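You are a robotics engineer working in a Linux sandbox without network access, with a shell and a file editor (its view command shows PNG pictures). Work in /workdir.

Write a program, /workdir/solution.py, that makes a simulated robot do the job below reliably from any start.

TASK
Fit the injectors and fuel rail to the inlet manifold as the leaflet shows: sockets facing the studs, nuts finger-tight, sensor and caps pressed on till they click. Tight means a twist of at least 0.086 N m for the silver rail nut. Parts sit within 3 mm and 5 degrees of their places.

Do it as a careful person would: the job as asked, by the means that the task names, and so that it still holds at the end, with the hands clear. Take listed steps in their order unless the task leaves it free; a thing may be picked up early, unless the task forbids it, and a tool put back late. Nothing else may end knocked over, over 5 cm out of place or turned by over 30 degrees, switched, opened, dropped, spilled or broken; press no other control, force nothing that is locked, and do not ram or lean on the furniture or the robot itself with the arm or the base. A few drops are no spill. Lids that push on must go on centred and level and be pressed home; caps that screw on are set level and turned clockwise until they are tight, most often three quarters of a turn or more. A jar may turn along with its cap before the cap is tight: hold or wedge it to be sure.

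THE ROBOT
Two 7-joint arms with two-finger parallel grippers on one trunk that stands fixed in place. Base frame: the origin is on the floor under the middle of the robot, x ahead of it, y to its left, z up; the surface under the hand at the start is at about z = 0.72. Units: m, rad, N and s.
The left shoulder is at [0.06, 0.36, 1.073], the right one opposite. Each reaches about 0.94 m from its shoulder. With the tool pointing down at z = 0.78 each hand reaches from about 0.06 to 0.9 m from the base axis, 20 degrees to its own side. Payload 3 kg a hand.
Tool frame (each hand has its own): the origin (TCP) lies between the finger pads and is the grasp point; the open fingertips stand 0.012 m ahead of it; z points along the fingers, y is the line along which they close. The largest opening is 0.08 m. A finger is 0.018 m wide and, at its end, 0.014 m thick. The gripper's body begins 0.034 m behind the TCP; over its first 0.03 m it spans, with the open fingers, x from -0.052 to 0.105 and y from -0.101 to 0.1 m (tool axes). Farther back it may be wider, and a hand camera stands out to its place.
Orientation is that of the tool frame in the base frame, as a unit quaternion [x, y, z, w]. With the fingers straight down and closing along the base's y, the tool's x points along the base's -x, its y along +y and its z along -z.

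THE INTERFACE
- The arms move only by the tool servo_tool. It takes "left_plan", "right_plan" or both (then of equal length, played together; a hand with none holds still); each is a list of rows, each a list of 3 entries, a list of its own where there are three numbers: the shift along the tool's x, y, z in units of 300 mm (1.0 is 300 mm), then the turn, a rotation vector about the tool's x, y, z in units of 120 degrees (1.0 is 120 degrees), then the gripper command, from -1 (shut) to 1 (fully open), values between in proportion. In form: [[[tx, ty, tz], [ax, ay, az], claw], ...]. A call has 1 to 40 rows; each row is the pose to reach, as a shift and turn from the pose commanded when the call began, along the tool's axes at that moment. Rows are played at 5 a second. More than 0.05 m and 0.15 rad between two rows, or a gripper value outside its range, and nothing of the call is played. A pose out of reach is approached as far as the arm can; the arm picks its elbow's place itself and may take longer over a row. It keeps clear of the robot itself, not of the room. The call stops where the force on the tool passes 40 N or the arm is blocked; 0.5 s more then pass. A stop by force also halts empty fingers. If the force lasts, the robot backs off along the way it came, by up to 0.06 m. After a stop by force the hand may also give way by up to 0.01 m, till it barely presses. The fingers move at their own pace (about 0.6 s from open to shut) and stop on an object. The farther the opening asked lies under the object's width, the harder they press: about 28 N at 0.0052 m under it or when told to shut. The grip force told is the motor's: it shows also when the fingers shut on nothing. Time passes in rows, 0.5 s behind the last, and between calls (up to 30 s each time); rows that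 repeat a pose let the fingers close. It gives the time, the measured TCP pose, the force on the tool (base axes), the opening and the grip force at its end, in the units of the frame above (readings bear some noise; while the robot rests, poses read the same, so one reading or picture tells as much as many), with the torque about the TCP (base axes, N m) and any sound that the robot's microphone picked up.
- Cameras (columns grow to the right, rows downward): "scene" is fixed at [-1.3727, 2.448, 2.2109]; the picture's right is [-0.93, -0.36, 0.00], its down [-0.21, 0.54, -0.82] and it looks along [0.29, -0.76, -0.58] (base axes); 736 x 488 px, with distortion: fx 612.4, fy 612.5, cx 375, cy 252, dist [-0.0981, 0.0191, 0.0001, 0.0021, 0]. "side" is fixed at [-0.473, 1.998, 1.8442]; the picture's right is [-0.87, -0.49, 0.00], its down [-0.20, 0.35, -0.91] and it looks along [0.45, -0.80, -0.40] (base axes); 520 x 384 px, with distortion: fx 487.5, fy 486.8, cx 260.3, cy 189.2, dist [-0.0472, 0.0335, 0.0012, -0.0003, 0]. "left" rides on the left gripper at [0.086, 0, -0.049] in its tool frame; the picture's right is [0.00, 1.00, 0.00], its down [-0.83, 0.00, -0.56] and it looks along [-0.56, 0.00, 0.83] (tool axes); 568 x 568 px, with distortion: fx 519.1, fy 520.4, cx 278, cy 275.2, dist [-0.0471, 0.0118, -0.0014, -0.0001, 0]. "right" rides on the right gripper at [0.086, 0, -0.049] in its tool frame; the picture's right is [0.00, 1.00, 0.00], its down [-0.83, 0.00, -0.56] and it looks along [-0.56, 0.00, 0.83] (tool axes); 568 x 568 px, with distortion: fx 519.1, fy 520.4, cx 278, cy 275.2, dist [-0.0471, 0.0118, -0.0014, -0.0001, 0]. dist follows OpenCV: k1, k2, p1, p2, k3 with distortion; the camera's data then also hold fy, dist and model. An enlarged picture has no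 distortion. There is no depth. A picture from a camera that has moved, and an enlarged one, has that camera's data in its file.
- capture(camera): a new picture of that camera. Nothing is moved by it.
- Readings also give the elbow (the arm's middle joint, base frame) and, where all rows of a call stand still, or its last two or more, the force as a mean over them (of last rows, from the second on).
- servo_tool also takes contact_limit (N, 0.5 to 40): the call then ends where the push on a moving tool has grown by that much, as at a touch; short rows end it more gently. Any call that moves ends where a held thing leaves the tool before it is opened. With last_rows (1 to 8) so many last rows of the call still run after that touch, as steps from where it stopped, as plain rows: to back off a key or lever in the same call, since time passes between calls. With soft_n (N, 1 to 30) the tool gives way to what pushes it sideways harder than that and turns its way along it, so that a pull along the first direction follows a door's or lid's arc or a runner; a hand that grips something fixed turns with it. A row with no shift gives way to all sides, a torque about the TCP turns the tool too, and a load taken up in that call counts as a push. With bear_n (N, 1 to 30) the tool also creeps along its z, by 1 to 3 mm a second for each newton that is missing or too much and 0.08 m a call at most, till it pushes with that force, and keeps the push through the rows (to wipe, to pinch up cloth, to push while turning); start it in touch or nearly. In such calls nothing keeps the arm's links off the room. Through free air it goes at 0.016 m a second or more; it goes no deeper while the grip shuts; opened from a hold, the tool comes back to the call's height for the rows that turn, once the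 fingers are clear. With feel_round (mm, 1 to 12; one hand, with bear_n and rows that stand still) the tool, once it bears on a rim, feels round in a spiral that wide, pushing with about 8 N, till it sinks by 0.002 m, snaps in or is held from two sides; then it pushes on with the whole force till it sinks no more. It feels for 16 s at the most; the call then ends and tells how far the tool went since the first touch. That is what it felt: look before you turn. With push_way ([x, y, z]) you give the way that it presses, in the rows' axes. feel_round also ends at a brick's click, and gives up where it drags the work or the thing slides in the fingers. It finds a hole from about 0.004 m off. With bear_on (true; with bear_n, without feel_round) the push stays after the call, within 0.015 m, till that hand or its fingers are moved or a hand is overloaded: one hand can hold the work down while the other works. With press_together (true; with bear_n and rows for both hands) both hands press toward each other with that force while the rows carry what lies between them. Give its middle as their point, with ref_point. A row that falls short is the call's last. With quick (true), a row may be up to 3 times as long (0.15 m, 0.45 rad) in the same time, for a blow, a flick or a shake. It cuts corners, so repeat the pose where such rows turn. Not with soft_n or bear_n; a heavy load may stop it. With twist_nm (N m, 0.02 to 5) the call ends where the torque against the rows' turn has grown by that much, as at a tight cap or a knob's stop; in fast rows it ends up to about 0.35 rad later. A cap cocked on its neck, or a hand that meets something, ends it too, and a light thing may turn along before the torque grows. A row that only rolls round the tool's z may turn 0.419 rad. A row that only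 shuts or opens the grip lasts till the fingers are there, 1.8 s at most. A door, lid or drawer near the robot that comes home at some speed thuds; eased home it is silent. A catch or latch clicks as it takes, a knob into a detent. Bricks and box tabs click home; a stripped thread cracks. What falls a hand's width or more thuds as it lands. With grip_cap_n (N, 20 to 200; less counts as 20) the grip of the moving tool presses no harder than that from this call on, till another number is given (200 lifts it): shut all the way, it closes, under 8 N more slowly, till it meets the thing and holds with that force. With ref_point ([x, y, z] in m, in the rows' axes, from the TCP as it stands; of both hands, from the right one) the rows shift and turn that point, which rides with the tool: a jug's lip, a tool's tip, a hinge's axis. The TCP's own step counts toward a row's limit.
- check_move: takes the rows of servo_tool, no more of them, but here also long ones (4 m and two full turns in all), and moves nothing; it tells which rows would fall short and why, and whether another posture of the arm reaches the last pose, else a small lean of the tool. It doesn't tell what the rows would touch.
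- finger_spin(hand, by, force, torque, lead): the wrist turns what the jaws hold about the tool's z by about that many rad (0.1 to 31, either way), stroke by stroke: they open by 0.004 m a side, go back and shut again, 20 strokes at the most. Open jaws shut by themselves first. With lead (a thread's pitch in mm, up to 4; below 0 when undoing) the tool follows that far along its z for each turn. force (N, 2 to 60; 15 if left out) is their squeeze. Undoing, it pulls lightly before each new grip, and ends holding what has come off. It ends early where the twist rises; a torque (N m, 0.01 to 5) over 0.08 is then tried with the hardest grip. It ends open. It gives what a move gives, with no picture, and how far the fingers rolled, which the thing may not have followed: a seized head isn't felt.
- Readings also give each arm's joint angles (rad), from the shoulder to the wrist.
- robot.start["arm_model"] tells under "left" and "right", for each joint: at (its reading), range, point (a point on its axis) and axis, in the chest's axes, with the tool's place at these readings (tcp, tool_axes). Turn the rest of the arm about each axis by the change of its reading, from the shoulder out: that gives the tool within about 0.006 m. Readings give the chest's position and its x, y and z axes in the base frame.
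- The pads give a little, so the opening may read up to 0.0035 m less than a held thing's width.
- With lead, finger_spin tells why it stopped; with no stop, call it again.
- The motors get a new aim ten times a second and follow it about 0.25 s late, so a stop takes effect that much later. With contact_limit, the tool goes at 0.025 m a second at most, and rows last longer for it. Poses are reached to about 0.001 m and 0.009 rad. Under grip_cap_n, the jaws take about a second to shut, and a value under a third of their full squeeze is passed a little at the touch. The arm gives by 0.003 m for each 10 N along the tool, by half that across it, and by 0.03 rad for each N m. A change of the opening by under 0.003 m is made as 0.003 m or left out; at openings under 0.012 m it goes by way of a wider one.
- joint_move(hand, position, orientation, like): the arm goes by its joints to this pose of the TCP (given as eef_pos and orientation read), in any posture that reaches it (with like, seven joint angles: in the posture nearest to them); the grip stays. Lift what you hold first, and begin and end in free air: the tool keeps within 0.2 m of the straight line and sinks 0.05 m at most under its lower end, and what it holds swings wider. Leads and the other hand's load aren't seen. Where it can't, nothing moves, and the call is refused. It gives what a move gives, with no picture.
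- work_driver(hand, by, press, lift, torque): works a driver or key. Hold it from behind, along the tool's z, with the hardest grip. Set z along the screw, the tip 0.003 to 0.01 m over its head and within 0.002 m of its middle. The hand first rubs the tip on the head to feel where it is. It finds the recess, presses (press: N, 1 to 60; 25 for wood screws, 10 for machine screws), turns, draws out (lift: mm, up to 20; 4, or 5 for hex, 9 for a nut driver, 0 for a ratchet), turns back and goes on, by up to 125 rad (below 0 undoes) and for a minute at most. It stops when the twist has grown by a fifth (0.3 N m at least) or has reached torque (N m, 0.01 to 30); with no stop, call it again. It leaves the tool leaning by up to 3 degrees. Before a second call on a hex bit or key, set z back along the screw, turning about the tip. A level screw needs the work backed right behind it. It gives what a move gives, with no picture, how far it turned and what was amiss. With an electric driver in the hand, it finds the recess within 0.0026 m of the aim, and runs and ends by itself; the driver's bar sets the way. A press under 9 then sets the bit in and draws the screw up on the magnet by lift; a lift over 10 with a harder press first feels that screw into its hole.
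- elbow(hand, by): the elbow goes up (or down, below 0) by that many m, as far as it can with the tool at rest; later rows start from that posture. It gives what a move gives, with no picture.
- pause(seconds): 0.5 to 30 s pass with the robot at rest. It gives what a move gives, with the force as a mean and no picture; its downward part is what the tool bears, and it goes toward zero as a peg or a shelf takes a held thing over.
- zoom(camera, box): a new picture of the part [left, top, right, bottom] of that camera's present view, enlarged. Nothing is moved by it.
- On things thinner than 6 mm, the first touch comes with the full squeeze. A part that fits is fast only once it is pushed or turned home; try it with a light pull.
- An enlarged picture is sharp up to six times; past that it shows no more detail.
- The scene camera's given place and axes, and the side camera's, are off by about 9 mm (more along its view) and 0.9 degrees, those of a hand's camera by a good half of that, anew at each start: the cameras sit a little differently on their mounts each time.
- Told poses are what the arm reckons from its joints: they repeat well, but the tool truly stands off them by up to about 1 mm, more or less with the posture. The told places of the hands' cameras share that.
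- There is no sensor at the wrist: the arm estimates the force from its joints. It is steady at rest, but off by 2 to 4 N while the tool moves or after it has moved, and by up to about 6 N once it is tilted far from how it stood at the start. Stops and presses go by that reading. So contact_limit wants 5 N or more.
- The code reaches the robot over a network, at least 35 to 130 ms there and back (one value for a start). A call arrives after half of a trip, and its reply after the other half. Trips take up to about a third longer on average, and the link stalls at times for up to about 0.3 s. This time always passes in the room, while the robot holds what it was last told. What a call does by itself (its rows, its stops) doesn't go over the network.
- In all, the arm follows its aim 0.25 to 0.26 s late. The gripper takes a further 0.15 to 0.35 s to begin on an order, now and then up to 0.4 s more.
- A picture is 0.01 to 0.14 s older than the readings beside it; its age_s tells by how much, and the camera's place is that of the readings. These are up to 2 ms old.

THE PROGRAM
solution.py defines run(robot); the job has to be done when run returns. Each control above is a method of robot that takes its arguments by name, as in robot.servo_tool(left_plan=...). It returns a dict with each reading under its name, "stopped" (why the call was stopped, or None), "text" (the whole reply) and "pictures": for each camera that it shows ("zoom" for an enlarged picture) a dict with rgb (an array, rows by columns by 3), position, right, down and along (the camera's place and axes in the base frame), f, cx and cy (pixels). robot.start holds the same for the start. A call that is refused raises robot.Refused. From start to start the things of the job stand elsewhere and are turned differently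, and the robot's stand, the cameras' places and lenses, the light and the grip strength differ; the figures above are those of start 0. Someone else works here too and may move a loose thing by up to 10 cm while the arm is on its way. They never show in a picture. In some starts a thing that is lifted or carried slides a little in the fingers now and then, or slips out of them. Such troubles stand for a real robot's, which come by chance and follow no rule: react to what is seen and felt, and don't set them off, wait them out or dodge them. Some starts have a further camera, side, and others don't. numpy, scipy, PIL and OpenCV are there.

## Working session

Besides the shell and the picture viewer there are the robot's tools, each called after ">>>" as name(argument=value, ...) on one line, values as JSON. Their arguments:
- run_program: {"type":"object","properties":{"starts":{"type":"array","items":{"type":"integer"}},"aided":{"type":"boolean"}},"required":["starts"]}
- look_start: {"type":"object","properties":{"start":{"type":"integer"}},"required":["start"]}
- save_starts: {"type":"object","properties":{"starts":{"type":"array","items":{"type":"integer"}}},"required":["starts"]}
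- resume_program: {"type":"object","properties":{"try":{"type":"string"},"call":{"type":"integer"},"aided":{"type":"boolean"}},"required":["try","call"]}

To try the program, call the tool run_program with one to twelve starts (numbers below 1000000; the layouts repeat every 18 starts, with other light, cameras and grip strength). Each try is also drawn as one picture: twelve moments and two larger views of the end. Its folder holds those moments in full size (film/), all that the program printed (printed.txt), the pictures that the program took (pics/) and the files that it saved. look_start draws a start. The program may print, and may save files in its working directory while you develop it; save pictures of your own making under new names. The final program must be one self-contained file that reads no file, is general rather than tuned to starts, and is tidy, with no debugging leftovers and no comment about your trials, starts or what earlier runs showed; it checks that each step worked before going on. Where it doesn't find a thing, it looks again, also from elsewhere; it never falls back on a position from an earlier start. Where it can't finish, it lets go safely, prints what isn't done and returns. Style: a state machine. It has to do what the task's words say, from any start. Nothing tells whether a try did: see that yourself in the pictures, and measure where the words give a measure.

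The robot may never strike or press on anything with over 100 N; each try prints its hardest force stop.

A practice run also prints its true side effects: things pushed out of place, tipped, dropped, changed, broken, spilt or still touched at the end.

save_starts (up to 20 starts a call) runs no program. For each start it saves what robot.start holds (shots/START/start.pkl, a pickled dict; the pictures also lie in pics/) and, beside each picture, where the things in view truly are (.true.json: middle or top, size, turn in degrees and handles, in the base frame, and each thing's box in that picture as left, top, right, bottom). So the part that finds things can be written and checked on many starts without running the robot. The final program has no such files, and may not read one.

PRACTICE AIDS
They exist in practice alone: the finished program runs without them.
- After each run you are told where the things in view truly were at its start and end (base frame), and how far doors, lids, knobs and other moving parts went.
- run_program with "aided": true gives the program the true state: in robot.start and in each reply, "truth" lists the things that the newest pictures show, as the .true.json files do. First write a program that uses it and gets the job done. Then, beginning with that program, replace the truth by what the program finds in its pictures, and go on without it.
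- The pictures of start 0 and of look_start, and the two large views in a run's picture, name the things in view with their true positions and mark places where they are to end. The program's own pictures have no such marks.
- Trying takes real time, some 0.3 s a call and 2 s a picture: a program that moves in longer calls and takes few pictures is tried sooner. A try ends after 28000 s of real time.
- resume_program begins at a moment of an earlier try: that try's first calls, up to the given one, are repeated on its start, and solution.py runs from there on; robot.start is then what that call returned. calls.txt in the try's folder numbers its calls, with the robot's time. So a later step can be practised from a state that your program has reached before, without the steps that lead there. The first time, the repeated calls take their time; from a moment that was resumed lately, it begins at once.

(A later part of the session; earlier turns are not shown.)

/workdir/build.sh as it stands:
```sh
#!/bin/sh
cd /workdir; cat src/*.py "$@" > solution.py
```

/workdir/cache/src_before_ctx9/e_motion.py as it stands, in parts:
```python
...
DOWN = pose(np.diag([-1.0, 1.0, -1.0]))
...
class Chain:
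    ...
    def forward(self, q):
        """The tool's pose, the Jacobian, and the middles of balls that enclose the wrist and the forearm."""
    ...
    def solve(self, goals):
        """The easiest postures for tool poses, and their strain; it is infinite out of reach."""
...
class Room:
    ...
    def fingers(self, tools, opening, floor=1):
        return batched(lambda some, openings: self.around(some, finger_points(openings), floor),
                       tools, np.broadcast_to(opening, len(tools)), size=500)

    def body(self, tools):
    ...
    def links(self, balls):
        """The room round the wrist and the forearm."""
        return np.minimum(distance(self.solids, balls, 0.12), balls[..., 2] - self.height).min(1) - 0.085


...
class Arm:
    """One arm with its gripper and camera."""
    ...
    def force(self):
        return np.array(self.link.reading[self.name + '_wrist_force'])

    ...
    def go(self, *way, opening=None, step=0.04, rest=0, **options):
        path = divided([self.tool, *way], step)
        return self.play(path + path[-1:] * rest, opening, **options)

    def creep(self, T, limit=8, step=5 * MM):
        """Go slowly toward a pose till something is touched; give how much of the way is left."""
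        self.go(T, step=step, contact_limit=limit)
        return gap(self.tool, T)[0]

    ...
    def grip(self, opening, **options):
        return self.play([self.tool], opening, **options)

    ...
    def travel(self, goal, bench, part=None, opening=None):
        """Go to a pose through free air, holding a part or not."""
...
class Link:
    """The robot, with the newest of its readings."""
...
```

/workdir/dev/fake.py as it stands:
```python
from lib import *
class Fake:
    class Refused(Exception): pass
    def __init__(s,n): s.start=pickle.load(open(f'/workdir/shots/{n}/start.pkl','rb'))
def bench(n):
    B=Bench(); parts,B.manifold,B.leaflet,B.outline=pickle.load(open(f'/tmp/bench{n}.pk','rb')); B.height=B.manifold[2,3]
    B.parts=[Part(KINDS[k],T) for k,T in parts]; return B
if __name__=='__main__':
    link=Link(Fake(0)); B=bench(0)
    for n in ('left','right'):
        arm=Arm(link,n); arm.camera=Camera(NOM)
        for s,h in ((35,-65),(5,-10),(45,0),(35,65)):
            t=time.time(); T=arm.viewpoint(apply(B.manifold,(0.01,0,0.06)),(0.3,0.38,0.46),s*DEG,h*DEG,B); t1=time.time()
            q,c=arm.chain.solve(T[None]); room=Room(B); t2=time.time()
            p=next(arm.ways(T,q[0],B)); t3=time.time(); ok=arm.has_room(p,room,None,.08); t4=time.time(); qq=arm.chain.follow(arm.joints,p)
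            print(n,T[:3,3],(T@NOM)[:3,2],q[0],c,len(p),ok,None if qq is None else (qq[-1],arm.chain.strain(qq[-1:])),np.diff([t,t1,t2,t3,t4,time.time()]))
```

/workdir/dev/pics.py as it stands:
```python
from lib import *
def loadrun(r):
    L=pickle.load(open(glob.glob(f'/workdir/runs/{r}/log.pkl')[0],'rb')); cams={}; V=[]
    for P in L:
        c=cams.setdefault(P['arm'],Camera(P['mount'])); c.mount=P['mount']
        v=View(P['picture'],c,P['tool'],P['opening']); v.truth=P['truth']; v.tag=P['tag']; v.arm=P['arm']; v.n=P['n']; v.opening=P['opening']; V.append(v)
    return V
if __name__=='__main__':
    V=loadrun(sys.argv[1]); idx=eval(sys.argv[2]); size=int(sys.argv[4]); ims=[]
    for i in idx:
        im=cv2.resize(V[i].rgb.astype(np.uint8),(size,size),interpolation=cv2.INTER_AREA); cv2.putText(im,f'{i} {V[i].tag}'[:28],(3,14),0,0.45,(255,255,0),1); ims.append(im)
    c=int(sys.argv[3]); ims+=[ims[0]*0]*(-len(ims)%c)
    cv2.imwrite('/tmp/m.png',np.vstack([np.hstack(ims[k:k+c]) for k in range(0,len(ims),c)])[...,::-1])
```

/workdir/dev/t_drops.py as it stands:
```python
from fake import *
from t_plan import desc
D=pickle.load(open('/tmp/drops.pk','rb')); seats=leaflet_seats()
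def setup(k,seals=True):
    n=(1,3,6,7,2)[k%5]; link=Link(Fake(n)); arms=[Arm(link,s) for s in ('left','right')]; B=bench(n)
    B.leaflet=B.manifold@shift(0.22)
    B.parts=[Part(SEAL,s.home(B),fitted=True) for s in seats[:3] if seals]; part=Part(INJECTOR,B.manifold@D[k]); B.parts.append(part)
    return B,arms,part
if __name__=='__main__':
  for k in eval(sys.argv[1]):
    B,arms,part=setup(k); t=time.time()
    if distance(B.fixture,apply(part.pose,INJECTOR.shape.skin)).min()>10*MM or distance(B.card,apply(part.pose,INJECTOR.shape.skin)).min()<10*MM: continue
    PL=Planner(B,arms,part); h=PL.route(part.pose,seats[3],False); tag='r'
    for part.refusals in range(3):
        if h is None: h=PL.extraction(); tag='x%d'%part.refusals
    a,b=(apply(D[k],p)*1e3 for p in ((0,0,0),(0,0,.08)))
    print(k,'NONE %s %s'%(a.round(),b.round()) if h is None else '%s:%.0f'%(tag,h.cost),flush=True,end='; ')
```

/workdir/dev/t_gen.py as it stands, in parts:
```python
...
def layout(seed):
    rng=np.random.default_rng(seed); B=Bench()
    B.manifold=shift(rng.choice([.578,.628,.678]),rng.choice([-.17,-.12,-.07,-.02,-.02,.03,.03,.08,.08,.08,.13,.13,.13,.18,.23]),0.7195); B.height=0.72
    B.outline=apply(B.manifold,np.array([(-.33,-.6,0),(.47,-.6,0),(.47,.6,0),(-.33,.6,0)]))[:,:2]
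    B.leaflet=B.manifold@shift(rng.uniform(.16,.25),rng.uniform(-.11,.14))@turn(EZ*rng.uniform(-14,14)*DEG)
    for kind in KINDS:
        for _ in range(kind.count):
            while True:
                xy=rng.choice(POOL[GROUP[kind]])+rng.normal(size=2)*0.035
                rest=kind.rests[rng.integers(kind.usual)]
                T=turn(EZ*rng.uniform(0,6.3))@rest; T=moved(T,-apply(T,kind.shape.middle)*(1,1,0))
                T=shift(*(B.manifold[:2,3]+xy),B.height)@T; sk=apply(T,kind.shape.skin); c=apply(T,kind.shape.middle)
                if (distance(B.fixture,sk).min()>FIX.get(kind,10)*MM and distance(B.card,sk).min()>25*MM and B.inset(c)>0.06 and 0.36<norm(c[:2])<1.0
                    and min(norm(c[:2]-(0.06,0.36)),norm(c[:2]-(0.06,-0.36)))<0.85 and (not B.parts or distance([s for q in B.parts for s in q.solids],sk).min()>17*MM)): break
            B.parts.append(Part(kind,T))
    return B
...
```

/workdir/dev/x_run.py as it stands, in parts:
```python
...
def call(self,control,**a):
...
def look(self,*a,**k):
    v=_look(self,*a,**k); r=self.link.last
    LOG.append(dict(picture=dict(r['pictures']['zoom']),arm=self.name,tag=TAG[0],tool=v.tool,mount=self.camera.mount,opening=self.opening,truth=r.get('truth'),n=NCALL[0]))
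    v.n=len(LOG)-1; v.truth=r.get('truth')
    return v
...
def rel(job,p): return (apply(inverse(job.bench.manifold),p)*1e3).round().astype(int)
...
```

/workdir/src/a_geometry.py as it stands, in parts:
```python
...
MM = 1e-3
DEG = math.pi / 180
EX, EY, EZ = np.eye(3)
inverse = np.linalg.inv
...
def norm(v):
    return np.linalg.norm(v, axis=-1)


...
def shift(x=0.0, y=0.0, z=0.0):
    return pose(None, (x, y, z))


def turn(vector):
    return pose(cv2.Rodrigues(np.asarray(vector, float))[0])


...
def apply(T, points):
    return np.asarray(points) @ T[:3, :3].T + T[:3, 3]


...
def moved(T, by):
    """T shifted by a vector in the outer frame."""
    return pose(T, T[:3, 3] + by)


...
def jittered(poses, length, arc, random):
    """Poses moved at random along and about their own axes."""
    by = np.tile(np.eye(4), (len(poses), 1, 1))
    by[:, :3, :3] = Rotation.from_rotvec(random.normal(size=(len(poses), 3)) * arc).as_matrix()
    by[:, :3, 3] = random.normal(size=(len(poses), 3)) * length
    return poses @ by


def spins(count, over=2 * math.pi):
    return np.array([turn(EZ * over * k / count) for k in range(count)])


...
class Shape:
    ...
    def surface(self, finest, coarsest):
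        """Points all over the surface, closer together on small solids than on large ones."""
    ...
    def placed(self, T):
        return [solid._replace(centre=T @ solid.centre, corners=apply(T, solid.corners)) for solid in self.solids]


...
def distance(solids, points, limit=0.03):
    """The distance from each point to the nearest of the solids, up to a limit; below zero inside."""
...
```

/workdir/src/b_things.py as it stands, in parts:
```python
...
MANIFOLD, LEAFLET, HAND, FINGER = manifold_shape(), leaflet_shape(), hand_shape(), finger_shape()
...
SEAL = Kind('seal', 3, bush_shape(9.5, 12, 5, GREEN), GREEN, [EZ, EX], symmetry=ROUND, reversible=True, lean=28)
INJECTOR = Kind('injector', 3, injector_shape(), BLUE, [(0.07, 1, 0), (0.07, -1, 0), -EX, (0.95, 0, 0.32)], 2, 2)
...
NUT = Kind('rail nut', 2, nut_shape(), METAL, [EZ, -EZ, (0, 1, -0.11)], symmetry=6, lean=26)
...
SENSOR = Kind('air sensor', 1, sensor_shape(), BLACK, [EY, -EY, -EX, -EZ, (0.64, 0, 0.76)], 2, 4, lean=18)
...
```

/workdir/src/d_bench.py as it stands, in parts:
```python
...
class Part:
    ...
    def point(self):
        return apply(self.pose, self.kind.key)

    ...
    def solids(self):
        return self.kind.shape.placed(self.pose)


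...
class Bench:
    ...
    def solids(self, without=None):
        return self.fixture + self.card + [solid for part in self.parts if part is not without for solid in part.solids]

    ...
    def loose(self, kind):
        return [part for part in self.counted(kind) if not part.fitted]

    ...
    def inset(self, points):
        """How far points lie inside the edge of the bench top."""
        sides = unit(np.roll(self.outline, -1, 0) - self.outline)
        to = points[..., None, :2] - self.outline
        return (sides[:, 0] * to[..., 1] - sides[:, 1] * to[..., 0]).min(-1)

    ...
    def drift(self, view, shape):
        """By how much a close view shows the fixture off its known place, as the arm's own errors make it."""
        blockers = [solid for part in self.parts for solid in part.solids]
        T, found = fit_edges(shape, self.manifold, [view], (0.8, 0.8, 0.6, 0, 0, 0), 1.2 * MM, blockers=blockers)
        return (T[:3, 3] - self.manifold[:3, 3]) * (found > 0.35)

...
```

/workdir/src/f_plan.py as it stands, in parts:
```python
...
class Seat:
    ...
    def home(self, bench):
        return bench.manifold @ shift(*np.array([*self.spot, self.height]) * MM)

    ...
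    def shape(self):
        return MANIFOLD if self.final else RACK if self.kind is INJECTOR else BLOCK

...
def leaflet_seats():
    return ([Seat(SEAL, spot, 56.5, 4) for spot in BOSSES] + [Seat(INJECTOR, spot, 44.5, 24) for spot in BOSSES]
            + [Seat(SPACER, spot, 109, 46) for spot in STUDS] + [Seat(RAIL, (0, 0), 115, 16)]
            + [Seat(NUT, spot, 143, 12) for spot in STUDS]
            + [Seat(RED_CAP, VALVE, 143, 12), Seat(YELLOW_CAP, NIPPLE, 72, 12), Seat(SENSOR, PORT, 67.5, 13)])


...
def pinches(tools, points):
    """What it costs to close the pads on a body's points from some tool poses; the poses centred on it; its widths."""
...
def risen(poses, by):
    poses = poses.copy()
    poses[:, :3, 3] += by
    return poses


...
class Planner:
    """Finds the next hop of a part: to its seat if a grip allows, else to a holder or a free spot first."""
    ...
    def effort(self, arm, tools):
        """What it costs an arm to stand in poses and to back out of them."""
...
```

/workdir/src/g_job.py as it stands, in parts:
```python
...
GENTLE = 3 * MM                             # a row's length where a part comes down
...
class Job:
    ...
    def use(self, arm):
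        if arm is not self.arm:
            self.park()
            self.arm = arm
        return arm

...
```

```bash
cd /workdir && timeout 570 ./py dev/t_drops.py "range(60,120)"; echo; grep -c . /tmp/g2.txt; grep -E "FAIL|NONE" /tmp/g2.txt
```

```text
60 r:16; 61 x0:5; 62 x0:2; 64 x0:2; 65 x1:8; 66 r:17; 67 x0:2; 68 r:13; 69 r:15; 71 NONE [-44. -55.  14.] [ 36. -51.  14.]; 72 x0:4; 74 r:7; 75 NONE [ 43. -40.  10.] [-31. -25.  36.]; 76 r:12; 77 r:9; 81 x0:3; 82 r:17; 83 x0:2; 84 r:14; 85 r:14; 86 x0:4; 87 r:7; 88 x0:3; 89 NONE [49. 27. 14.] [-31.  23.  14.]; 90 x0:2; 91 x0:2; 92 x0:11; 93 x0:1; 94 x0:2; 95 x0:1; 96 x0:22; 97 x0:1; 98 x0:2; 99 r:13; 100 x0:3; 101 NONE [-45.  61.  38.] [21. 24. 10.]; 102 r:14; 103 x0:6; 104 x0:3; 105 r:13; 106 x0:3; 
29
204 FAIL 14 84s NONE rail nut [172. -33.] base [0.85 0.05] | NONE rail nut [172. -33.] base [0.85 0.05] | NONE rail nut [172. -33.] base [0.85 0.05]
215 FAIL 2 49s NONE seal [189. 266.] base [0.87 0.45] | NONE seal [189. 266.] base [0.87 0.45] | NONE seal [189. 266.] base [0.87 0.45]
219 FAIL 16 58s NONE air sensor [253. 220.] base [0.83 0.35] | NONE air sensor [253. 220.] base [0.83 0.35] | NONE air sensor [253. 220.] base [0.83 0.35]
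221 FAIL 19 62s NONE air sensor [270. 334.] base [0.9  0.36] | NONE air sensor [270. 334.] base [0.9  0.36] | NONE air sensor [270. 334.] base [0.9  0.36]
```

```bash
cd /workdir && cat > dev/t_gen2.py <<'EOF'
from t_gen import *
def case(seed,kind,at):
    B=layout(seed); link=Link(Fake(0)); arms=[Arm(link,s) for s in ('left','right')]
    part=min(B.loose(kind),key=lambda p:norm(apply(inverse(B.manifold),p.point)[:2]*1e3-at))
    for seat in leaflet_seats():
        if seat.kind is kind: break
        p=B.loose(seat.kind)[0]; p.pose=seat.home(B); p.fitted=True
    return B,arms,part,seat
def draw(B,part,tools=(),scale=900):
    im=np.full((500,600,3),255,np.uint8); c=part.point
    def px(p): return (int(300-(p[1]-c[1])*scale),int(250-(p[0]-c[0])*scale))
    for s in B.solids(): cv2.polylines(im,[cv2.convexHull(np.array([px(q) for q in s.corners]))],True,(120,120,120),1)
    for s in part.solids: cv2.polylines(im,[cv2.convexHull(np.array([px(q) for q in s.corners]))],True,(0,0,255),1)
    for T in tools:
        for s in HAND.placed(T): cv2.polylines(im,[cv2.convexHull(np.array([px(q) for q in s.corners]))],True,(255,0,0),1)
    return im
CASES=[(204,NUT,(172,-33)),(215,SEAL,(189,266)),(219,SENSOR,(253,220)),(221,SENSOR,(270,334))]
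if __name__=='__main__':
    ims=[]
    for c in CASES:
        B,arms,part,seat=case(*c); ims.append(draw(B,part)); PL=Planner(B,arms,part)
        print(c[0],'card',distance(B.card,apply(part.pose,part.kind.shape.skin),.2).min(),'fix',distance(B.fixture,apply(part.pose,part.kind.shape.skin),.2).min())
        # pinches at any lean
        rng=np.random.default_rng(0); pts=apply(part.pose,part.kind.shape.surface(1.5*MM,2.5*MM))
        tools=DOWN@spins(360)[rng.integers(360,size=12000)]
        tools=jittered(risen(tools,rng.choice(pts,len(tools))+3*MM*EZ),3*MM,(0.25,0.45,0),rng)
        cost,tools,widths=map(np.concatenate,zip(*(pinches(some,pts) for some in np.array_split(tools,60))))
        k=np.flatnonzero(cost<10); tools,widths=tools[k],widths[k]
        fin=PL.room.fingers(tools,widths+5*MM,floor=1.5); body=PL.room.body(tools); ok=(fin>1.5*MM)&(body>2*MM)
        print('  pinches',len(k),'fingers',(fin>1.5*MM).sum(),'body',(body>2*MM).sum(),'both',ok.sum())
        for arm in arms:
            if ok.any():
                q,s=arm.chain.solve(tools[ok]); links=PL.room.links(arm.chain.forward(q)[2])
                print('  ',arm.name,'reach',np.isfinite(s).sum(),'links',(np.isfinite(s)&(links>0)).sum(),'effort',np.sort(PL.effort(arm,tools[ok]))[:4])
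    cv2.imwrite('/tmp/m.png',np.vstack([np.hstack(ims[:2]),np.hstack(ims[2:])]))
EOF
./py dev/t_gen2.py
```

```text
204 card 0.04099288106419309 fix 0.053446843896824386
  pinches 10907 fingers 223 body 126 both 11
   left reach 0 links 0 effort [inf inf inf inf]
   right reach 0 links 0 effort [inf inf inf inf]
215 card 0.026208153424476237 fix 0.12449303371492931
  pinches 10494 fingers 67 body 0 both 0
219 card 0.05796178215353039 fix 0.1464471534517912
  pinches 6883 fingers 1195 body 0 both 0
221 card 0.06393640471150652 fix 0.19440017831590622
  pinches 6846 fingers 1211 body 76 both 11
   left reach 0 links 0 effort [inf inf inf inf]
   right reach 0 links 0 effort [inf inf inf inf]
```

View /tmp/m.png

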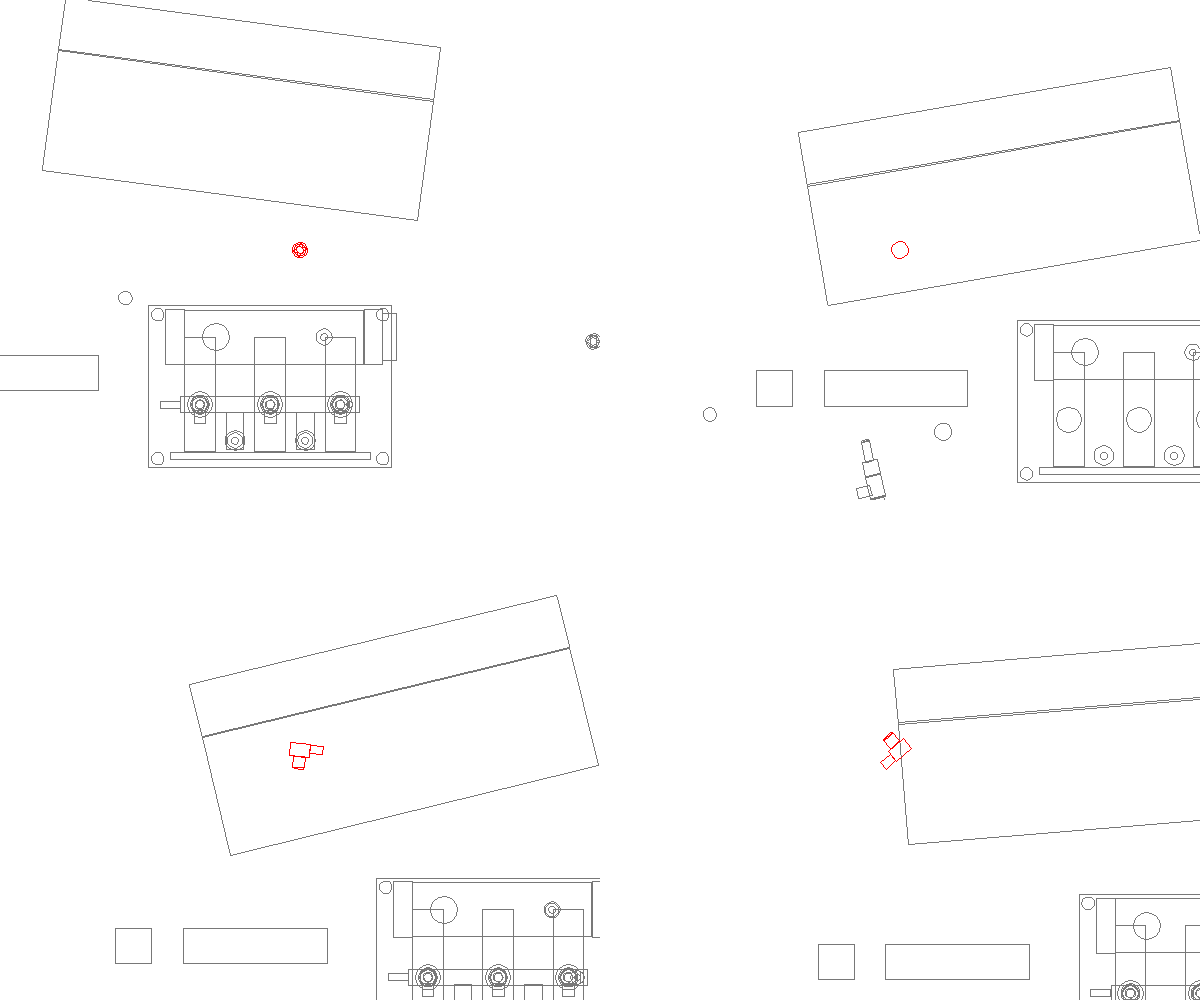

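```bash
cd /workdir && pkill -f t_gen.py; grep -E "FAIL|NONE" /tmp/g2.txt | cut -c1-120; ./py - <<'EOF'
s=open('dev/t_gen.py').read()
s=s.replace("and B.inset(c)>0.06","and (np.abs(apply(inverse(B.leaflet),c)[:2]-(.0965,0))>(.11,.225)).any() and B.inset(c)>0.06")
open('dev/t_gen.py','w').write(s)
EOF
(nohup ./py dev/t_gen.py "range(300,500)" > /tmp/g3.txt 2>&1 &)
cat > /tmp/a.py <<'EOF'
from t_gen2 import *
B,arms,part,seat=case(204,NUT,(172,-33)); PL=Planner(B,arms,part); print(part.point)
for arm in arms:
  for head in (-90,-60,-30,0,30,60):
    row=[]
    for lean in (0,10,20,30,40,50):
        best=None
        for flip in (0,1):
            T=shift(*part.point[:2],B.height+0.014)@turn(EZ*head*DEG)@turn(-EY*lean*DEG)@DOWN@turn(EZ*math.pi*flip)
            q,s=arm.chain.solve(T[None]); l=PL.room.links(arm.chain.forward(q)[2])[0]
            row.append('%4.1f/%3.0f/%3.0f'%(s[0],l*1e3,PL.room.body(T[None])[0]*1e3) if np.isfinite(s[0]) else '   -        ')
    print(arm.name[0],'%3d'%head,' '.join(row))
EOF
./py /tmp/a.py
```

```text
204 FAIL 14 84s NONE rail nut [172. -33.] base [0.85 0.05] | NONE rail nut [172. -33.] base [0.85 0.05] | NONE rail nut 
215 FAIL 2 49s NONE seal [189. 266.] base [0.87 0.45] | NONE seal [189. 266.] base [0.87 0.45] | NONE seal [189. 266.] b
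219 FAIL 16 58s NONE air sensor [253. 220.] base [0.83 0.35] | NONE air sensor [253. 220.] base [0.83 0.35] | NONE air s
221 FAIL 19 62s NONE air sensor [270. 334.] base [0.9  0.36] | NONE air sensor [270. 334.] base [0.9  0.36] | NONE air s
[0.85 0.05 0.73]
l -90    -            -            -            -            -            -            -            -            -            -            -            -        
l -60    -            -            -            -            -            -          0.9/-47/-28  2.4/-56/-28  0.5/-64/-27  0.7/-74/-27  0.6/-74/-27  0.5/-77/-21
l -30    -            -            -            -          1.5/-41/-27  2.0/-40/ -5  0.4/-76/-26  0.8/-76/-10  1.0/-77/-20  1.3/-84/-18  2.0/-85/-27  2.3/-78/-24
l   0    -            -            -            -            -            -          0.4/-68/-24  0.5/-67/ -8  0.7/-87/-10  0.7/-82/-21  1.3/-73/-37  1.2/-85/-37
l  30    -            -            -            -            -            -            -            -            -            -          1.5/-77/-27  1.5/-75/-21
l  60    -            -            -            -            -            -            -            -            -            -            -            -        
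r -90    -            -            -            -            -            -            -            -            -            -            -            -        
r -60    -            -            -            -            -            -            -            -            -            -            -            -        
r -30    -            -            -            -            -            -            -            -            -            -            -            -        
r   0    -            -            -            -            -            -            -            -            -            -            -            -        
r  30    -            -            -            -            -            -            -            -            -            -            -            -        
r  60    -            -            -            -            -            -            -            -            -            -            -            -        
```

```bash
cd /workdir && cat > /tmp/r.py <<'EOF'
RESUME=('021_start71',23)
def SETUP(job):
    def experiment():
        B=job.bench; M=B.manifold; part=min(B.loose(INJECTOR),key=lambda p:norm(p.point-M[:3,3]))
        def at(x,y,tip,roll=0,pitch=0): return M@shift(x*MM,y*MM,tip*MM)@turn(EX*roll*DEG)@turn(EY*pitch*DEG)@turn(math.pi*EZ)@DOWN@shift(z=-0.012)
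        def where(arm): return (apply(inverse(M)@arm.tool,(0,0,0.012))*1e3).round(1)
        def truth(v):
            t=min((t for t in v.truth if 'fuel inj' in t['name']),key=lambda t:norm(np.array(t['centre'])-M[:3,3])); return rel(job,np.array(t['centre'])),t['yaw'],t['tilt']
        print([a.chain.solve(at(35,39,14)[None])[1] for a in job.arms])
        arm=job.use(job.arms[0])
        arm.travel(at(35,-39,90),B,opening=0.014)
        v=arm.look(apply(M,(0.035,-0.039,0.02)),0.06); d=B.drift(v,MANIFOLD); print('drift',d*1e3); M=moved(M,d)
        for x,y,op in ((35,-39,14),(35,-37.5,14),(35,-40.5,14),(35,-39,17),(33,-39,11)):
            arm.go(at(x,y,48),opening=op*MM,rest=3); f0=arm.force
            arm.creep(at(x,y,4),7,GENTLE); r=job.link.call('pause',seconds=0.5)
            print(x,y,op,'open %.1f'%(arm.opening*1e3),'->',where(arm),(arm.force-f0).round(1))
            arm.creep(at(x,y,48),15)
        arm.go(at(35,-39,90)); arm.go(at(35,39,90),opening=0.003,rest=3)
        v=arm.look(apply(M,(0.035,0.039,0.02)),0.06); print(truth(v),'drift',B.drift(v,MANIFOLD)*1e3)
        arm.go(at(35,33.5,48)); arm.creep(at(35,33.5,15),6,GENTLE); print('touch',where(arm),arm.opening)
        arm.go(moved(arm.tool,0.008*EY),step=1*MM,rest=2,bear_n=5); print('dragged',where(arm),arm.force)
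        arm.creep(at(35,39,48),15); arm.go(at(35,39,90),rest=2)
        v=arm.look(apply(M,(0.035,0.039,0.02)),0.06); print(truth(v))
    job.survey=experiment
EOF
./build.sh dev/x_run.py /tmp/r.py
```

```text
(no output)
```

>>> resume_program(try="021_start71", call=82, aided=true)

```text
start 71: the program ran to its end; ended at 205 s after 32 calls; force stops 0; side effects: none; picture: runs/031_start71/film.png
truly, at the start (base frame, m): injector seal middle [0.745, 0.308, 0.726], turned -35.0 degrees; fuel injector middle [0.746, 0.411, 0.728], turned -33.0 degrees; injector seal middle [0.525, 0.375, 0.726], turned 175.0 degrees; fuel injector middle [0.574, 0.012, 0.734], turned 98.0 degrees; injector seal middle [0.323, 0.236, 0.726], turned -167.0 degrees; fuel injector middle [0.7, 0.118, 0.728], turned 65.0 degrees; rail spacer middle [0.726, -0.062, 0.735], turned 133.0 degrees; rail spacer middle [0.38, -0.038, 0.735], turned -115.0 degrees; fuel rail middle [0.616, -0.315, 0.74], turned -101.0 degrees; silver rail nut middle [0.756, -0.113, 0.725], turned 37.0 degrees; silver rail nut middle [0.441, -0.079, 0.725], turned -49.0 degrees; air sensor middle [0.477, 0.185, 0.731], turned -72.0 degrees; yellow vacuum cap middle [0.492, -0.234, 0.728], turned -126.0 degrees; red valve cap middle [0.714, 0.191, 0.728], turned -118.0 degrees
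truly, at the end (base frame, m): injector seal middle [0.578, -0.097, 0.782], turned -117.0 degrees; fuel injector middle [0.746, 0.411, 0.728], turned -33.0 degrees; injector seal middle [0.578, -0.02, 0.782], turned 179.0 degrees; fuel injector middle [0.574, 0.018, 0.734], turned 102.0 degrees; injector seal middle [0.579, 0.058, 0.782], turned -152.0 degrees; fuel injector middle [0.7, 0.118, 0.728], turned 65.0 degrees; rail spacer middle [0.726, -0.062, 0.735], turned 133.0 degrees; rail spacer middle [0.38, -0.038, 0.735], turned -115.0 degrees; fuel rail middle [0.616, -0.315, 0.74], turned -101.0 degrees; silver rail nut middle [0.756, -0.113, 0.725], turned 37.0 degrees; silver rail nut middle [0.441, -0.079, 0.725], turned -49.0 degrees; air sensor middle [0.477, 0.185, 0.731], turned -72.0 degrees; yellow vacuum cap middle [0.492, -0.234, 0.728], turned -126.0 degrees; red valve cap middle [0.714, 0.191, 0.728], turned -118.0 degrees; leaflet middle [0.908, -0.087, 0.853], turned -90.0 degrees
[array([0.21]), array([0.21])]
drift [-0.34 -0.18  0.58]
35 -39 14 open 14.0 -> [ 34.3 -39.1  12.9] [ 3.7  1.1 -1.3]
35 -37.5 14 open 14.0 -> [ 34.8 -38.6  15.6] [ 0.9 -0.5  1.7]
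35 -40.5 14 open 13.7 -> [ 35.3 -40.1  27.4] [-0.6  2.  -1.4]
35 -39 17 open 16.0 -> [ 35.7 -39.   27.9] [ 4.  -1.4 -3.4]
33 -39 11 open 10.6 -> [ 34.  -39.   10.1] [-0.5 -1.8  1.3]
(array([-4, 32, 15]), 98.0, 90) drift [-0.74 -0.16  0.31]
touch [35.7 32.8 19.9] 0.0022
dragged [35.9 40.  18.4] [ 1.2 -2.3  3. ]
(array([-4, 38, 15]), 102.0, 90)
```

```bash
cd /workdir && cat > /tmp/r.py <<'EOF'
RESUME=('021_start71',23)
def SETUP(job):
    def experiment():
        B=job.bench; M=B.manifold; part=min(B.loose(INJECTOR),key=lambda p:norm(p.point-M[:3,3]))
        def at(x,y,tip,roll=0,pitch=0): return M@shift(x*MM,y*MM,tip*MM)@turn(EX*roll*DEG)@turn(EY*pitch*DEG)@turn(math.pi*EZ)@DOWN@shift(z=-0.012)
        def where(arm): return (apply(inverse(M)@arm.tool,(0,0,0.012))*1e3).round(1)
        def truth(v):
            t=min((t for t in v.truth if 'fuel inj' in t['name']),key=lambda t:norm(np.array(t['centre'])-M[:3,3])); return rel(job,np.array(t['centre'])),t['yaw'],t['tilt']
        arm=job.use(job.arms[0])
        arm.travel(at(35,39,90),B,opening=0.003)
        v=arm.look(apply(M,(0.035,0.039,0.02)),0.06); d=B.drift(v,MANIFOLD); print('drift',d*1e3); M=moved(M,d)
        arm.go(at(35,33.5,48)); arm.creep(at(35,33.5,15),6,GENTLE); print('touch',where(arm),arm.opening)
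        arm.go(moved(arm.tool,0.008*EY),step=1*MM,rest=2,bear_n=5); print('dragged',where(arm),arm.force)
        arm.creep(at(35,39,48),15); arm.go(at(35,39,90),rest=2,opening=0.014)
        v=arm.look(apply(M,(0.015,0.039,0.02)),0.06); print(truth(v))
        arm.go(at(35,39,48)); arm.creep(at(35,39,12.5),9,GENTLE); print('down',where(arm),arm.opening)
        arm.grip(0); print('grip',where(arm),arm.opening,arm.force)
        for z in (20,30,45,70,100):
            left=arm.creep(at(35,39,z),15,GENTLE); v=arm.look(apply(M,(0.015,0.039,z*MM)),0.07); print(z,where(arm),arm.opening,arm.force.round(1),truth(v))
    job.survey=experiment
EOF
./build.sh dev/x_run.py /tmp/r.py
```

```text
(no output)
```

>>> resume_program(try="021_start71", call=82, aided=true)

```text
start 71: the program ran to its end; ended at 179 s after 22 calls; force stops 0; side effects: fr injector1 is still touched; picture: runs/032_start71/film.png
truly, at the start (base frame, m): injector seal middle [0.745, 0.308, 0.726], turned -35.0 degrees; fuel injector middle [0.746, 0.411, 0.728], turned -33.0 degrees; injector seal middle [0.525, 0.375, 0.726], turned 175.0 degrees; fuel injector middle [0.574, 0.012, 0.734], turned 98.0 degrees; injector seal middle [0.323, 0.236, 0.726], turned -167.0 degrees; fuel injector middle [0.7, 0.118, 0.728], turned 65.0 degrees; rail spacer middle [0.726, -0.062, 0.735], turned 133.0 degrees; rail spacer middle [0.38, -0.038, 0.735], turned -115.0 degrees; fuel rail middle [0.616, -0.315, 0.74], turned -101.0 degrees; silver rail nut middle [0.756, -0.113, 0.725], turned 37.0 degrees; silver rail nut middle [0.441, -0.079, 0.725], turned -49.0 degrees; air sensor middle [0.477, 0.185, 0.731], turned -72.0 degrees; yellow vacuum cap middle [0.492, -0.234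, 0.728], turned -126.0 degrees; red valve cap middle [0.714, 0.191, 0.728], turned -118.0 degrees
truly, at the end (base frame, m): injector seal middle [0.578, -0.097, 0.782], turned -117.0 degrees; fuel injector middle [0.746, 0.411, 0.728], turned -33.0 degrees; injector seal middle [0.578, -0.02, 0.782], turned 179.0 degrees; fuel injector middle [0.583, 0.025, 0.795], turned 141.0 degrees; injector seal middle [0.579, 0.058, 0.782], turned -152.0 degrees; fuel injector middle [0.7, 0.118, 0.728], turned 65.0 degrees; rail spacer middle [0.726, -0.062, 0.735], turned 133.0 degrees; rail spacer middle [0.38, -0.038, 0.735], turned -115.0 degrees; fuel rail middle [0.616, -0.315, 0.74], turned -101.0 degrees; silver rail nut middle [0.756, -0.113, 0.725], turned 37.0 degrees; silver rail nut middle [0.441, -0.079, 0.725], turned -49.0 degrees; air sensor middle [0.477, 0.185, 0.731], turned -72.0 degrees; yellow vacuum cap middle [0.492, -0.234, 0.728], turned -126.0 degrees; red valve cap middle [0.714, 0.191, 0.728], turned -118.0 degrees; leaflet middle [0.908, -0.087, 0.853], turned -90.0 degrees
drift [-0.32 -0.14  0.  ]
touch [34.9 32.9 20.6] 0.0022
dragged [34.7 41.  18.9] [ 0.9 -1.9  4.2]
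(array([-5, 38, 15]), 102.0, 90)
down [35.5 38.6 13.2] 0.0137
grip [35.5 38.7 12.9] 0.0106 [ 1.2 -0.1  5.2]
20 [35.4 39.2 18.9] 0.0109 [ 1.4 -3.6 -0.2] (array([-6, 39, 18]), 132.0, 86)
30 [34.5 38.8 29.8] 0.0109 [1.6 0.3 0.8] (array([-5, 38, 23]), 145.0, 78)
45 [35.5 39.2 46. ] 0.0106 [ 1.5 -2.7 -0.4] (array([-3, 39, 34]), 148.0, 70)
70 [34.9 38.8 69.6] 0.0101 [ 1.6 -0.1  0.6] (array([ 4, 45, 46]), 143.0, 48)
100 [35.  39.6 99.6] 0.0098 [1.1 1.1 0.2] (array([ 5, 45, 76]), 141.0, 47)
```

```bash
cd /workdir && ./py dev/pics.py 032_start71 "[0,1,3,4,5,6]" 3 420
```

```text
(no output)
```

View /tmp/m.png

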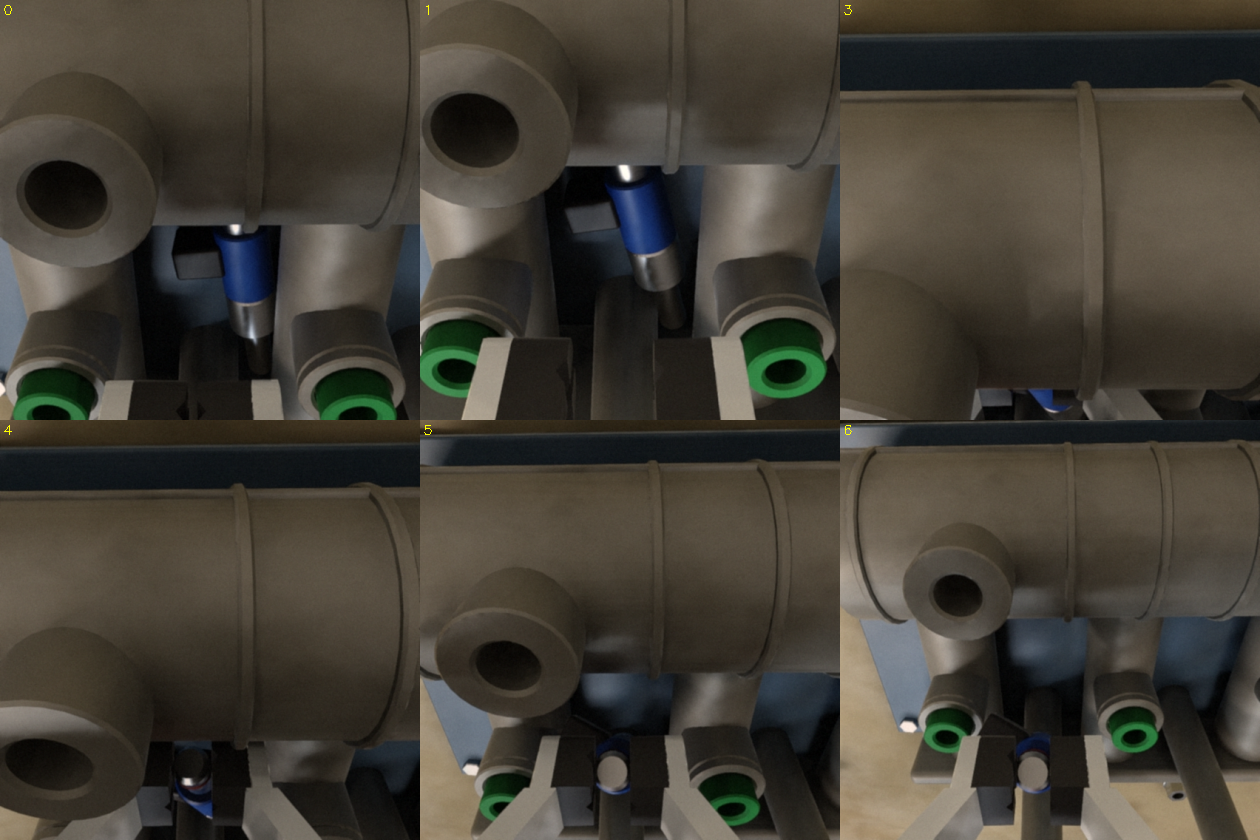

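```bash
cd /workdir && cat src/c_vision.py | sed -n 1,298p | grep -n -A32 "^def match_edges\|^def fit_edges"; grep -c . /tmp/g3.txt; grep -E "FAIL|NONE" /tmp/g3.txt | cut -c1-200
```

```text
222:def match_edges(shape, poses, shifts, views, blockers):
223-    """Each pose moved by the one of some small shifts with which its edges best meet the pictures', the best first."""
224-    point = apply(poses[0], shape.middle)
225-    scores = np.zeros((len(poses), len(shifts)))
226-    for view in views:
227-        pixel, depth = view.project(point)
228-        grain, moves = view.grain(0.5 * MM * view.f / depth), view.project(point + shifts)[0] - pixel
229-        for score, T in zip(scores, poses):
230-            _, pixels, _, normals = edges_in_sight(view, shape, T, blockers)
231-            if len(pixels) > 10:
232-                u, v = normals[::2].T
233-                found = cv2.remap(grain, (pixels[::2] + moves[:, None]).astype(np.float32), None, cv2.INTER_NEAREST)
234-                score += (found * np.column_stack([u * u - v * v, 2 * u * v])).sum((1, 2)) / math.sqrt(len(u))
235-    return [moved(poses[k], shifts[scores[k].argmax()]) for k in np.argsort(-scores.max(1))]
236-
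237-
238-def edge_terms(view, shape, T, blockers, blur):
239-    """For each edge point in sight: its place, how its pixel follows a shift, and the steps near it."""
240-    points, pixels, depth, normals = edges_in_sight(view, shape, T, blockers)
241-    if len(points) < 5:
242-        return None
243-    scale = view.f / depth
244-    slope = np.column_stack([normals, -(normals * (pixels - view.centre)).sum(1) / view.f]) * scale[:, None]
245-    width = np.maximum(blur * scale, 0.7)
246-    return points, slope @ view.place[:3, :3].T, width, view.steps(pixels, normals, min(60, math.ceil(3 * width.max()) + 1))
247-
248-
249-def lever_terms(points, slopes, frame):
250-    """How the pixels follow a small shift and turn in a frame."""
251-    slopes = slopes @ frame[:3, :3]
252-    return np.hstack([slopes, np.cross(apply(inverse(frame), points), slopes)])
253-
254-
255:def fit_edges(shape, T, views, spread, blur, frame=None, blockers=(), calibrate=False):
256-    """Move a shape till its edges lie on the pictures'; give its pose and the share of edges found.
257-
258-    spread is how far it may shift (mm) and turn (degrees) in the frame, blur how far off the edges
259-    may be at first. To calibrate, the camera's mount and each view's own small error move too.
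260-    """
261-    frame = pose(None, apply(T, shape.middle)) if frame is None else frame
262-    units = np.array([MM] * 3 + [DEG] * 3)
263-    sigma = np.maximum(spread, 1e-3) * units
264-    if calibrate:
265-        sigma = np.concatenate([sigma, (4, 4, 10, 0.6, 0.6, 0.6) * units] + [(0.3, 0.3, 0.3, 0.03, 0.03, 0.03) * units] * len(views))
266-    x, start, found = np.zeros(len(sigma)), T, 0.0
267-    mount = views[0].camera.mount
268-    for width in np.geomspace(blur, 0.12 * MM, round(2 * math.log(blur / MM) + 6)):
269-        terms = []
270-        for k, view in enumerate(views):
271-            if (seen := edge_terms(view, shape, T, blockers, width)) is not None:
272-                points, slopes, widths, (offsets, weights) = seen
273-                J = np.zeros((len(points), len(x)))
274-                J[:, :6] = lever_terms(points, slopes, frame)
275-                if calibrate:
276-                    J[:, 6:12] = J[:, 12 + 6 * k:18 + 6 * k] = -lever_terms(points, slopes, view.place)
277-                    offsets = offsets - (J[:, 12:] @ x[12:])[:, None]
278-                terms.append((J, widths, offsets, weights))
279-        if not terms:
280-            return start, 0.0
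281-        dx = np.zeros(len(x))
282-        for _ in range(6):
283-            H, g, shares = np.diag(sigma ** -2.0), -x / sigma ** 2, []
284-            for J, widths, offsets, weights in terms:
285-                near = weights * np.exp(-0.5 * ((offsets - (J @ dx)[:, None]) / widths[:, None]) ** 2)
286-                total = near.sum(1)
287-                weight = total / (total + 0.15) / widths ** 2 * shape.spacing / 6
13
304 FAIL 14 56s NONE rail nut [ 137. -116.] base [ 0.82 -0.04] | NONE rail nut [ 137. -116.] base [ 0.82 -0.04] | NONE rail nut [ 137. -116.] base [ 0.82 -0.04]
```

```bash
cd /workdir && cp -r src cache/src_before_ctx10 && cat dev/ed.py && cat dev/x_drop.py && sed -n 20,124p src/a_geometry.py
```

```text
def sub(f,a,b):
    f='/workdir/src/'+f if '/' not in f else f
    s=open(f).read(); assert s.count(a)==1,(f,a,s.count(a)); open(f,'w').write(s.replace(a,b))
def span(f,start,end,new):
    f='/workdir/src/'+f if '/' not in f else f
    s=open(f).read(); assert s.count(start)==1,(f,start,s.count(start)); a=s.index(start); b=s.index(end,a+1) if end else len(s)
    open(f,'w').write(s[:a]+new+s[b:])
import re as _re
def _start_no():
    for p in (os.getcwd(),os.path.realpath('trace.txt')):
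        m=_re.search(r'start(\d+)',p)
        if m: return int(m.group(1))
    return -1
MODES={}
def SETUP(job):
    n=_start_no(); mode=MODES.get(n) or MODES.get(tuple((np.array(job.link.reading['left_eef_pos'])*1e3).round().astype(int))); note('MODE',n,mode,os.getcwd())
    if not mode: return
    rng=np.random.default_rng(int(abs(job.link.reading['left_eef_pos'][1])*1e4)); dropped=Counter(); _play=Arm.play; _carry=Job.carry
    def fall(arm,path):
        aim=arm.aim; _play(arm,path,0.05); _play(arm,[arm.tool]*2,aim); note('     DROP at',rel(job,arm.tool[:3,3]),arm.tool[:3,3].round(2))
    def play(self,path,opening=None,**o):
        part=job.held
        if mode in('natural','any') and TAG[0]=='carry' and part is not None and not o and len(path)>4 and dropped[part.kind]<(2 if part.kind.count>1 else 1) and rng.random()<0.7:
            ks=[k for k in range(1,len(path)-2) if mode=='any' or norm(np.maximum(np.abs(rel(job,path[k][:3,3])[:2]-(20,0))-(90,135),0))>30]
            if ks:
                k=rng.choice(ks); dropped[part.kind]+=1; _play(self,path[:k],opening); fall(self,path[k:k+3]); return 'test: the held thing left the tool'
        return _play(self,path,opening,**o)
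    Arm.play=play
    def carry(self):
        part=self.held
        if mode=='tumble' and dropped[part]<1 and dropped[part.kind]<2:
            dropped[part]+=1; dropped[part.kind]+=1; arm=self.arm; TAG[0]='tumble'; self.follow_hand(); spot=self.planner(part).free_spots()[0]
            for _ in range(30):
                T=pose(arm.tool@turn(EY*rng.choice([-1,1])*rng.uniform(0.6,1.3))@turn(EX*rng.uniform(-.3,.3)),spot+EZ*(0.07+part.kind.shape.radius))
                if T[2,2]<-0.1 and arm.chain.solve(T[None])[1][0]<1.5 and Room(self.bench,part).hand(T[None],0.05)[0]>0.015:
                    arm.travel(T,self.bench,part); fall(arm,[arm.tool]*2); raise Trouble('test: dropped')
        return _carry(self)
    carry.__name__='carry'; Job.carry=carry
_SETUP0=SETUP
def SETUP(job):
    _SETUP0(job)
    mode=MODES.get(tuple((np.array(job.link.reading['left_eef_pos'])*1e3).round().astype(int)))
    if mode!='flip': return
    todo={SEAL:[[1],[1]],NUT:[[2,1],[2]],RED_CAP:[[2,1]],YELLOW_CAP:[[2]],SENSOR:[[3]],SPACER:[[1]]}; _choose=Job.choose; cur={}
    def choose(self):
        nxt=_choose(self)
        if nxt is None or nxt.__name__!='approach': return nxt
        part=self.hop.part; kind=part.kind
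        if part not in cur and todo.get(kind): cur[part]=todo[kind].pop(0)
        while cur.get(part):
            rest=kind.rests[cur[part].pop(0)]; P=self.planner(part)
            hops=P.hops(part.pose,False,shift(*P.free_spots()[0])@kind.landings(rest,(kind.lean or 12)*DEG),None,40)
            if hops: self.hop=hops[0]; note('     FLIP',describe(self)); break
            note('     FLIP impossible')
        return nxt
    choose.__name__='choose'; Job.choose=choose
inverse = np.linalg.inv


# ---------------------------------------------------------------------------------------------
# Poses (4 x 4 matrices) and shapes
# ---------------------------------------------------------------------------------------------

def norm(v):
    return np.linalg.norm(v, axis=-1)


def unit(v):
    v = np.asarray(v, float)
    return v / np.maximum(norm(v), 1e-12)[..., None]


def batched(function, *arrays, size=200):
    """A function's results for long arrays, worked out piece by piece to spare memory."""
    return np.concatenate([function(*(array[k:k + size] for array in arrays)) for k in range(0, max(len(arrays[0]), 1), size)])


def pose(rotation=None, place=(0, 0, 0)):
    T = np.eye(4)
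    if rotation is not None:
        T[:3, :3] = rotation[:3, :3]
    T[:3, 3] = place
    return T


def shift(x=0.0, y=0.0, z=0.0):
    return pose(None, (x, y, z))


def turn(vector):
    return pose(cv2.Rodrigues(np.asarray(vector, float))[0])


def nudge(x):
    """The pose that shifts by x[:3] and turns by the rotation vector x[3:6]."""
    return pose(turn(x[3:6]), x[:3])


def apply(T, points):
    return np.asarray(points) @ T[:3, :3].T + T[:3, 3]


def spread_out(poses, points):
    """The points as each of many poses places them."""
    return points @ poses[:, :3, :3].transpose(0, 2, 1) + poses[:, None, :3, 3]


def moved(T, by):
    """T shifted by a vector in the outer frame."""
    return pose(T, T[:3, 3] + by)


def rotation_vector(T):
    return Rotation.from_matrix(T[..., :3, :3]).as_rotvec()


def gap(A, B):
    """Distance and angle between two poses."""
    return norm(A[:3, 3] - B[:3, 3]), norm(rotation_vector(inverse(A) @ B))


def between(A, B, share):
    return pose(A @ turn(share * rotation_vector(inverse(A) @ B)), A[:3, 3] + share * (B[:3, 3] - A[:3, 3]))


def angle(a, b):
    return math.acos(np.clip(unit(a) @ unit(b), -1, 1))


def swing(a, b):
    """The least turn that takes the direction a to the direction b."""
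    axis = np.cross(a, b)
    return turn((unit(axis) if norm(axis) > 1e-9 else frame_about(a)[:, 0]) * angle(a, b))


def frame_about(axis):
    """A rotation whose z is the given axis."""
    z = unit(axis)
    x = unit(np.cross(EY, z)) if abs(z[1]) < 0.9 else unit(np.cross(z, EZ))
    return np.column_stack([x, np.cross(z, x), z])


def jittered(poses, length, arc, random):
    """Poses moved at random along and about their own axes."""
    by = np.tile(np.eye(4), (len(poses), 1, 1))
    by[:, :3, :3] = Rotation.from_rotvec(random.normal(size=(len(poses), 3)) * arc).as_matrix()
    by[:, :3, 3] = random.normal(size=(len(poses), 3)) * length
    return poses @ by


def spins(count, over=2 * math.pi):
    return np.array([turn(EZ * over * k / count) for k in range(count)])


def lattice(reach, step):
    """The points of a grid in a cube round the origin."""
    return np.array(list(itertools.product(np.arange(-reach, reach + step / 2, step), repeat=3)))


Solid = namedtuple('Solid', 'centre half radii colour corners')    # a box has no radii
```

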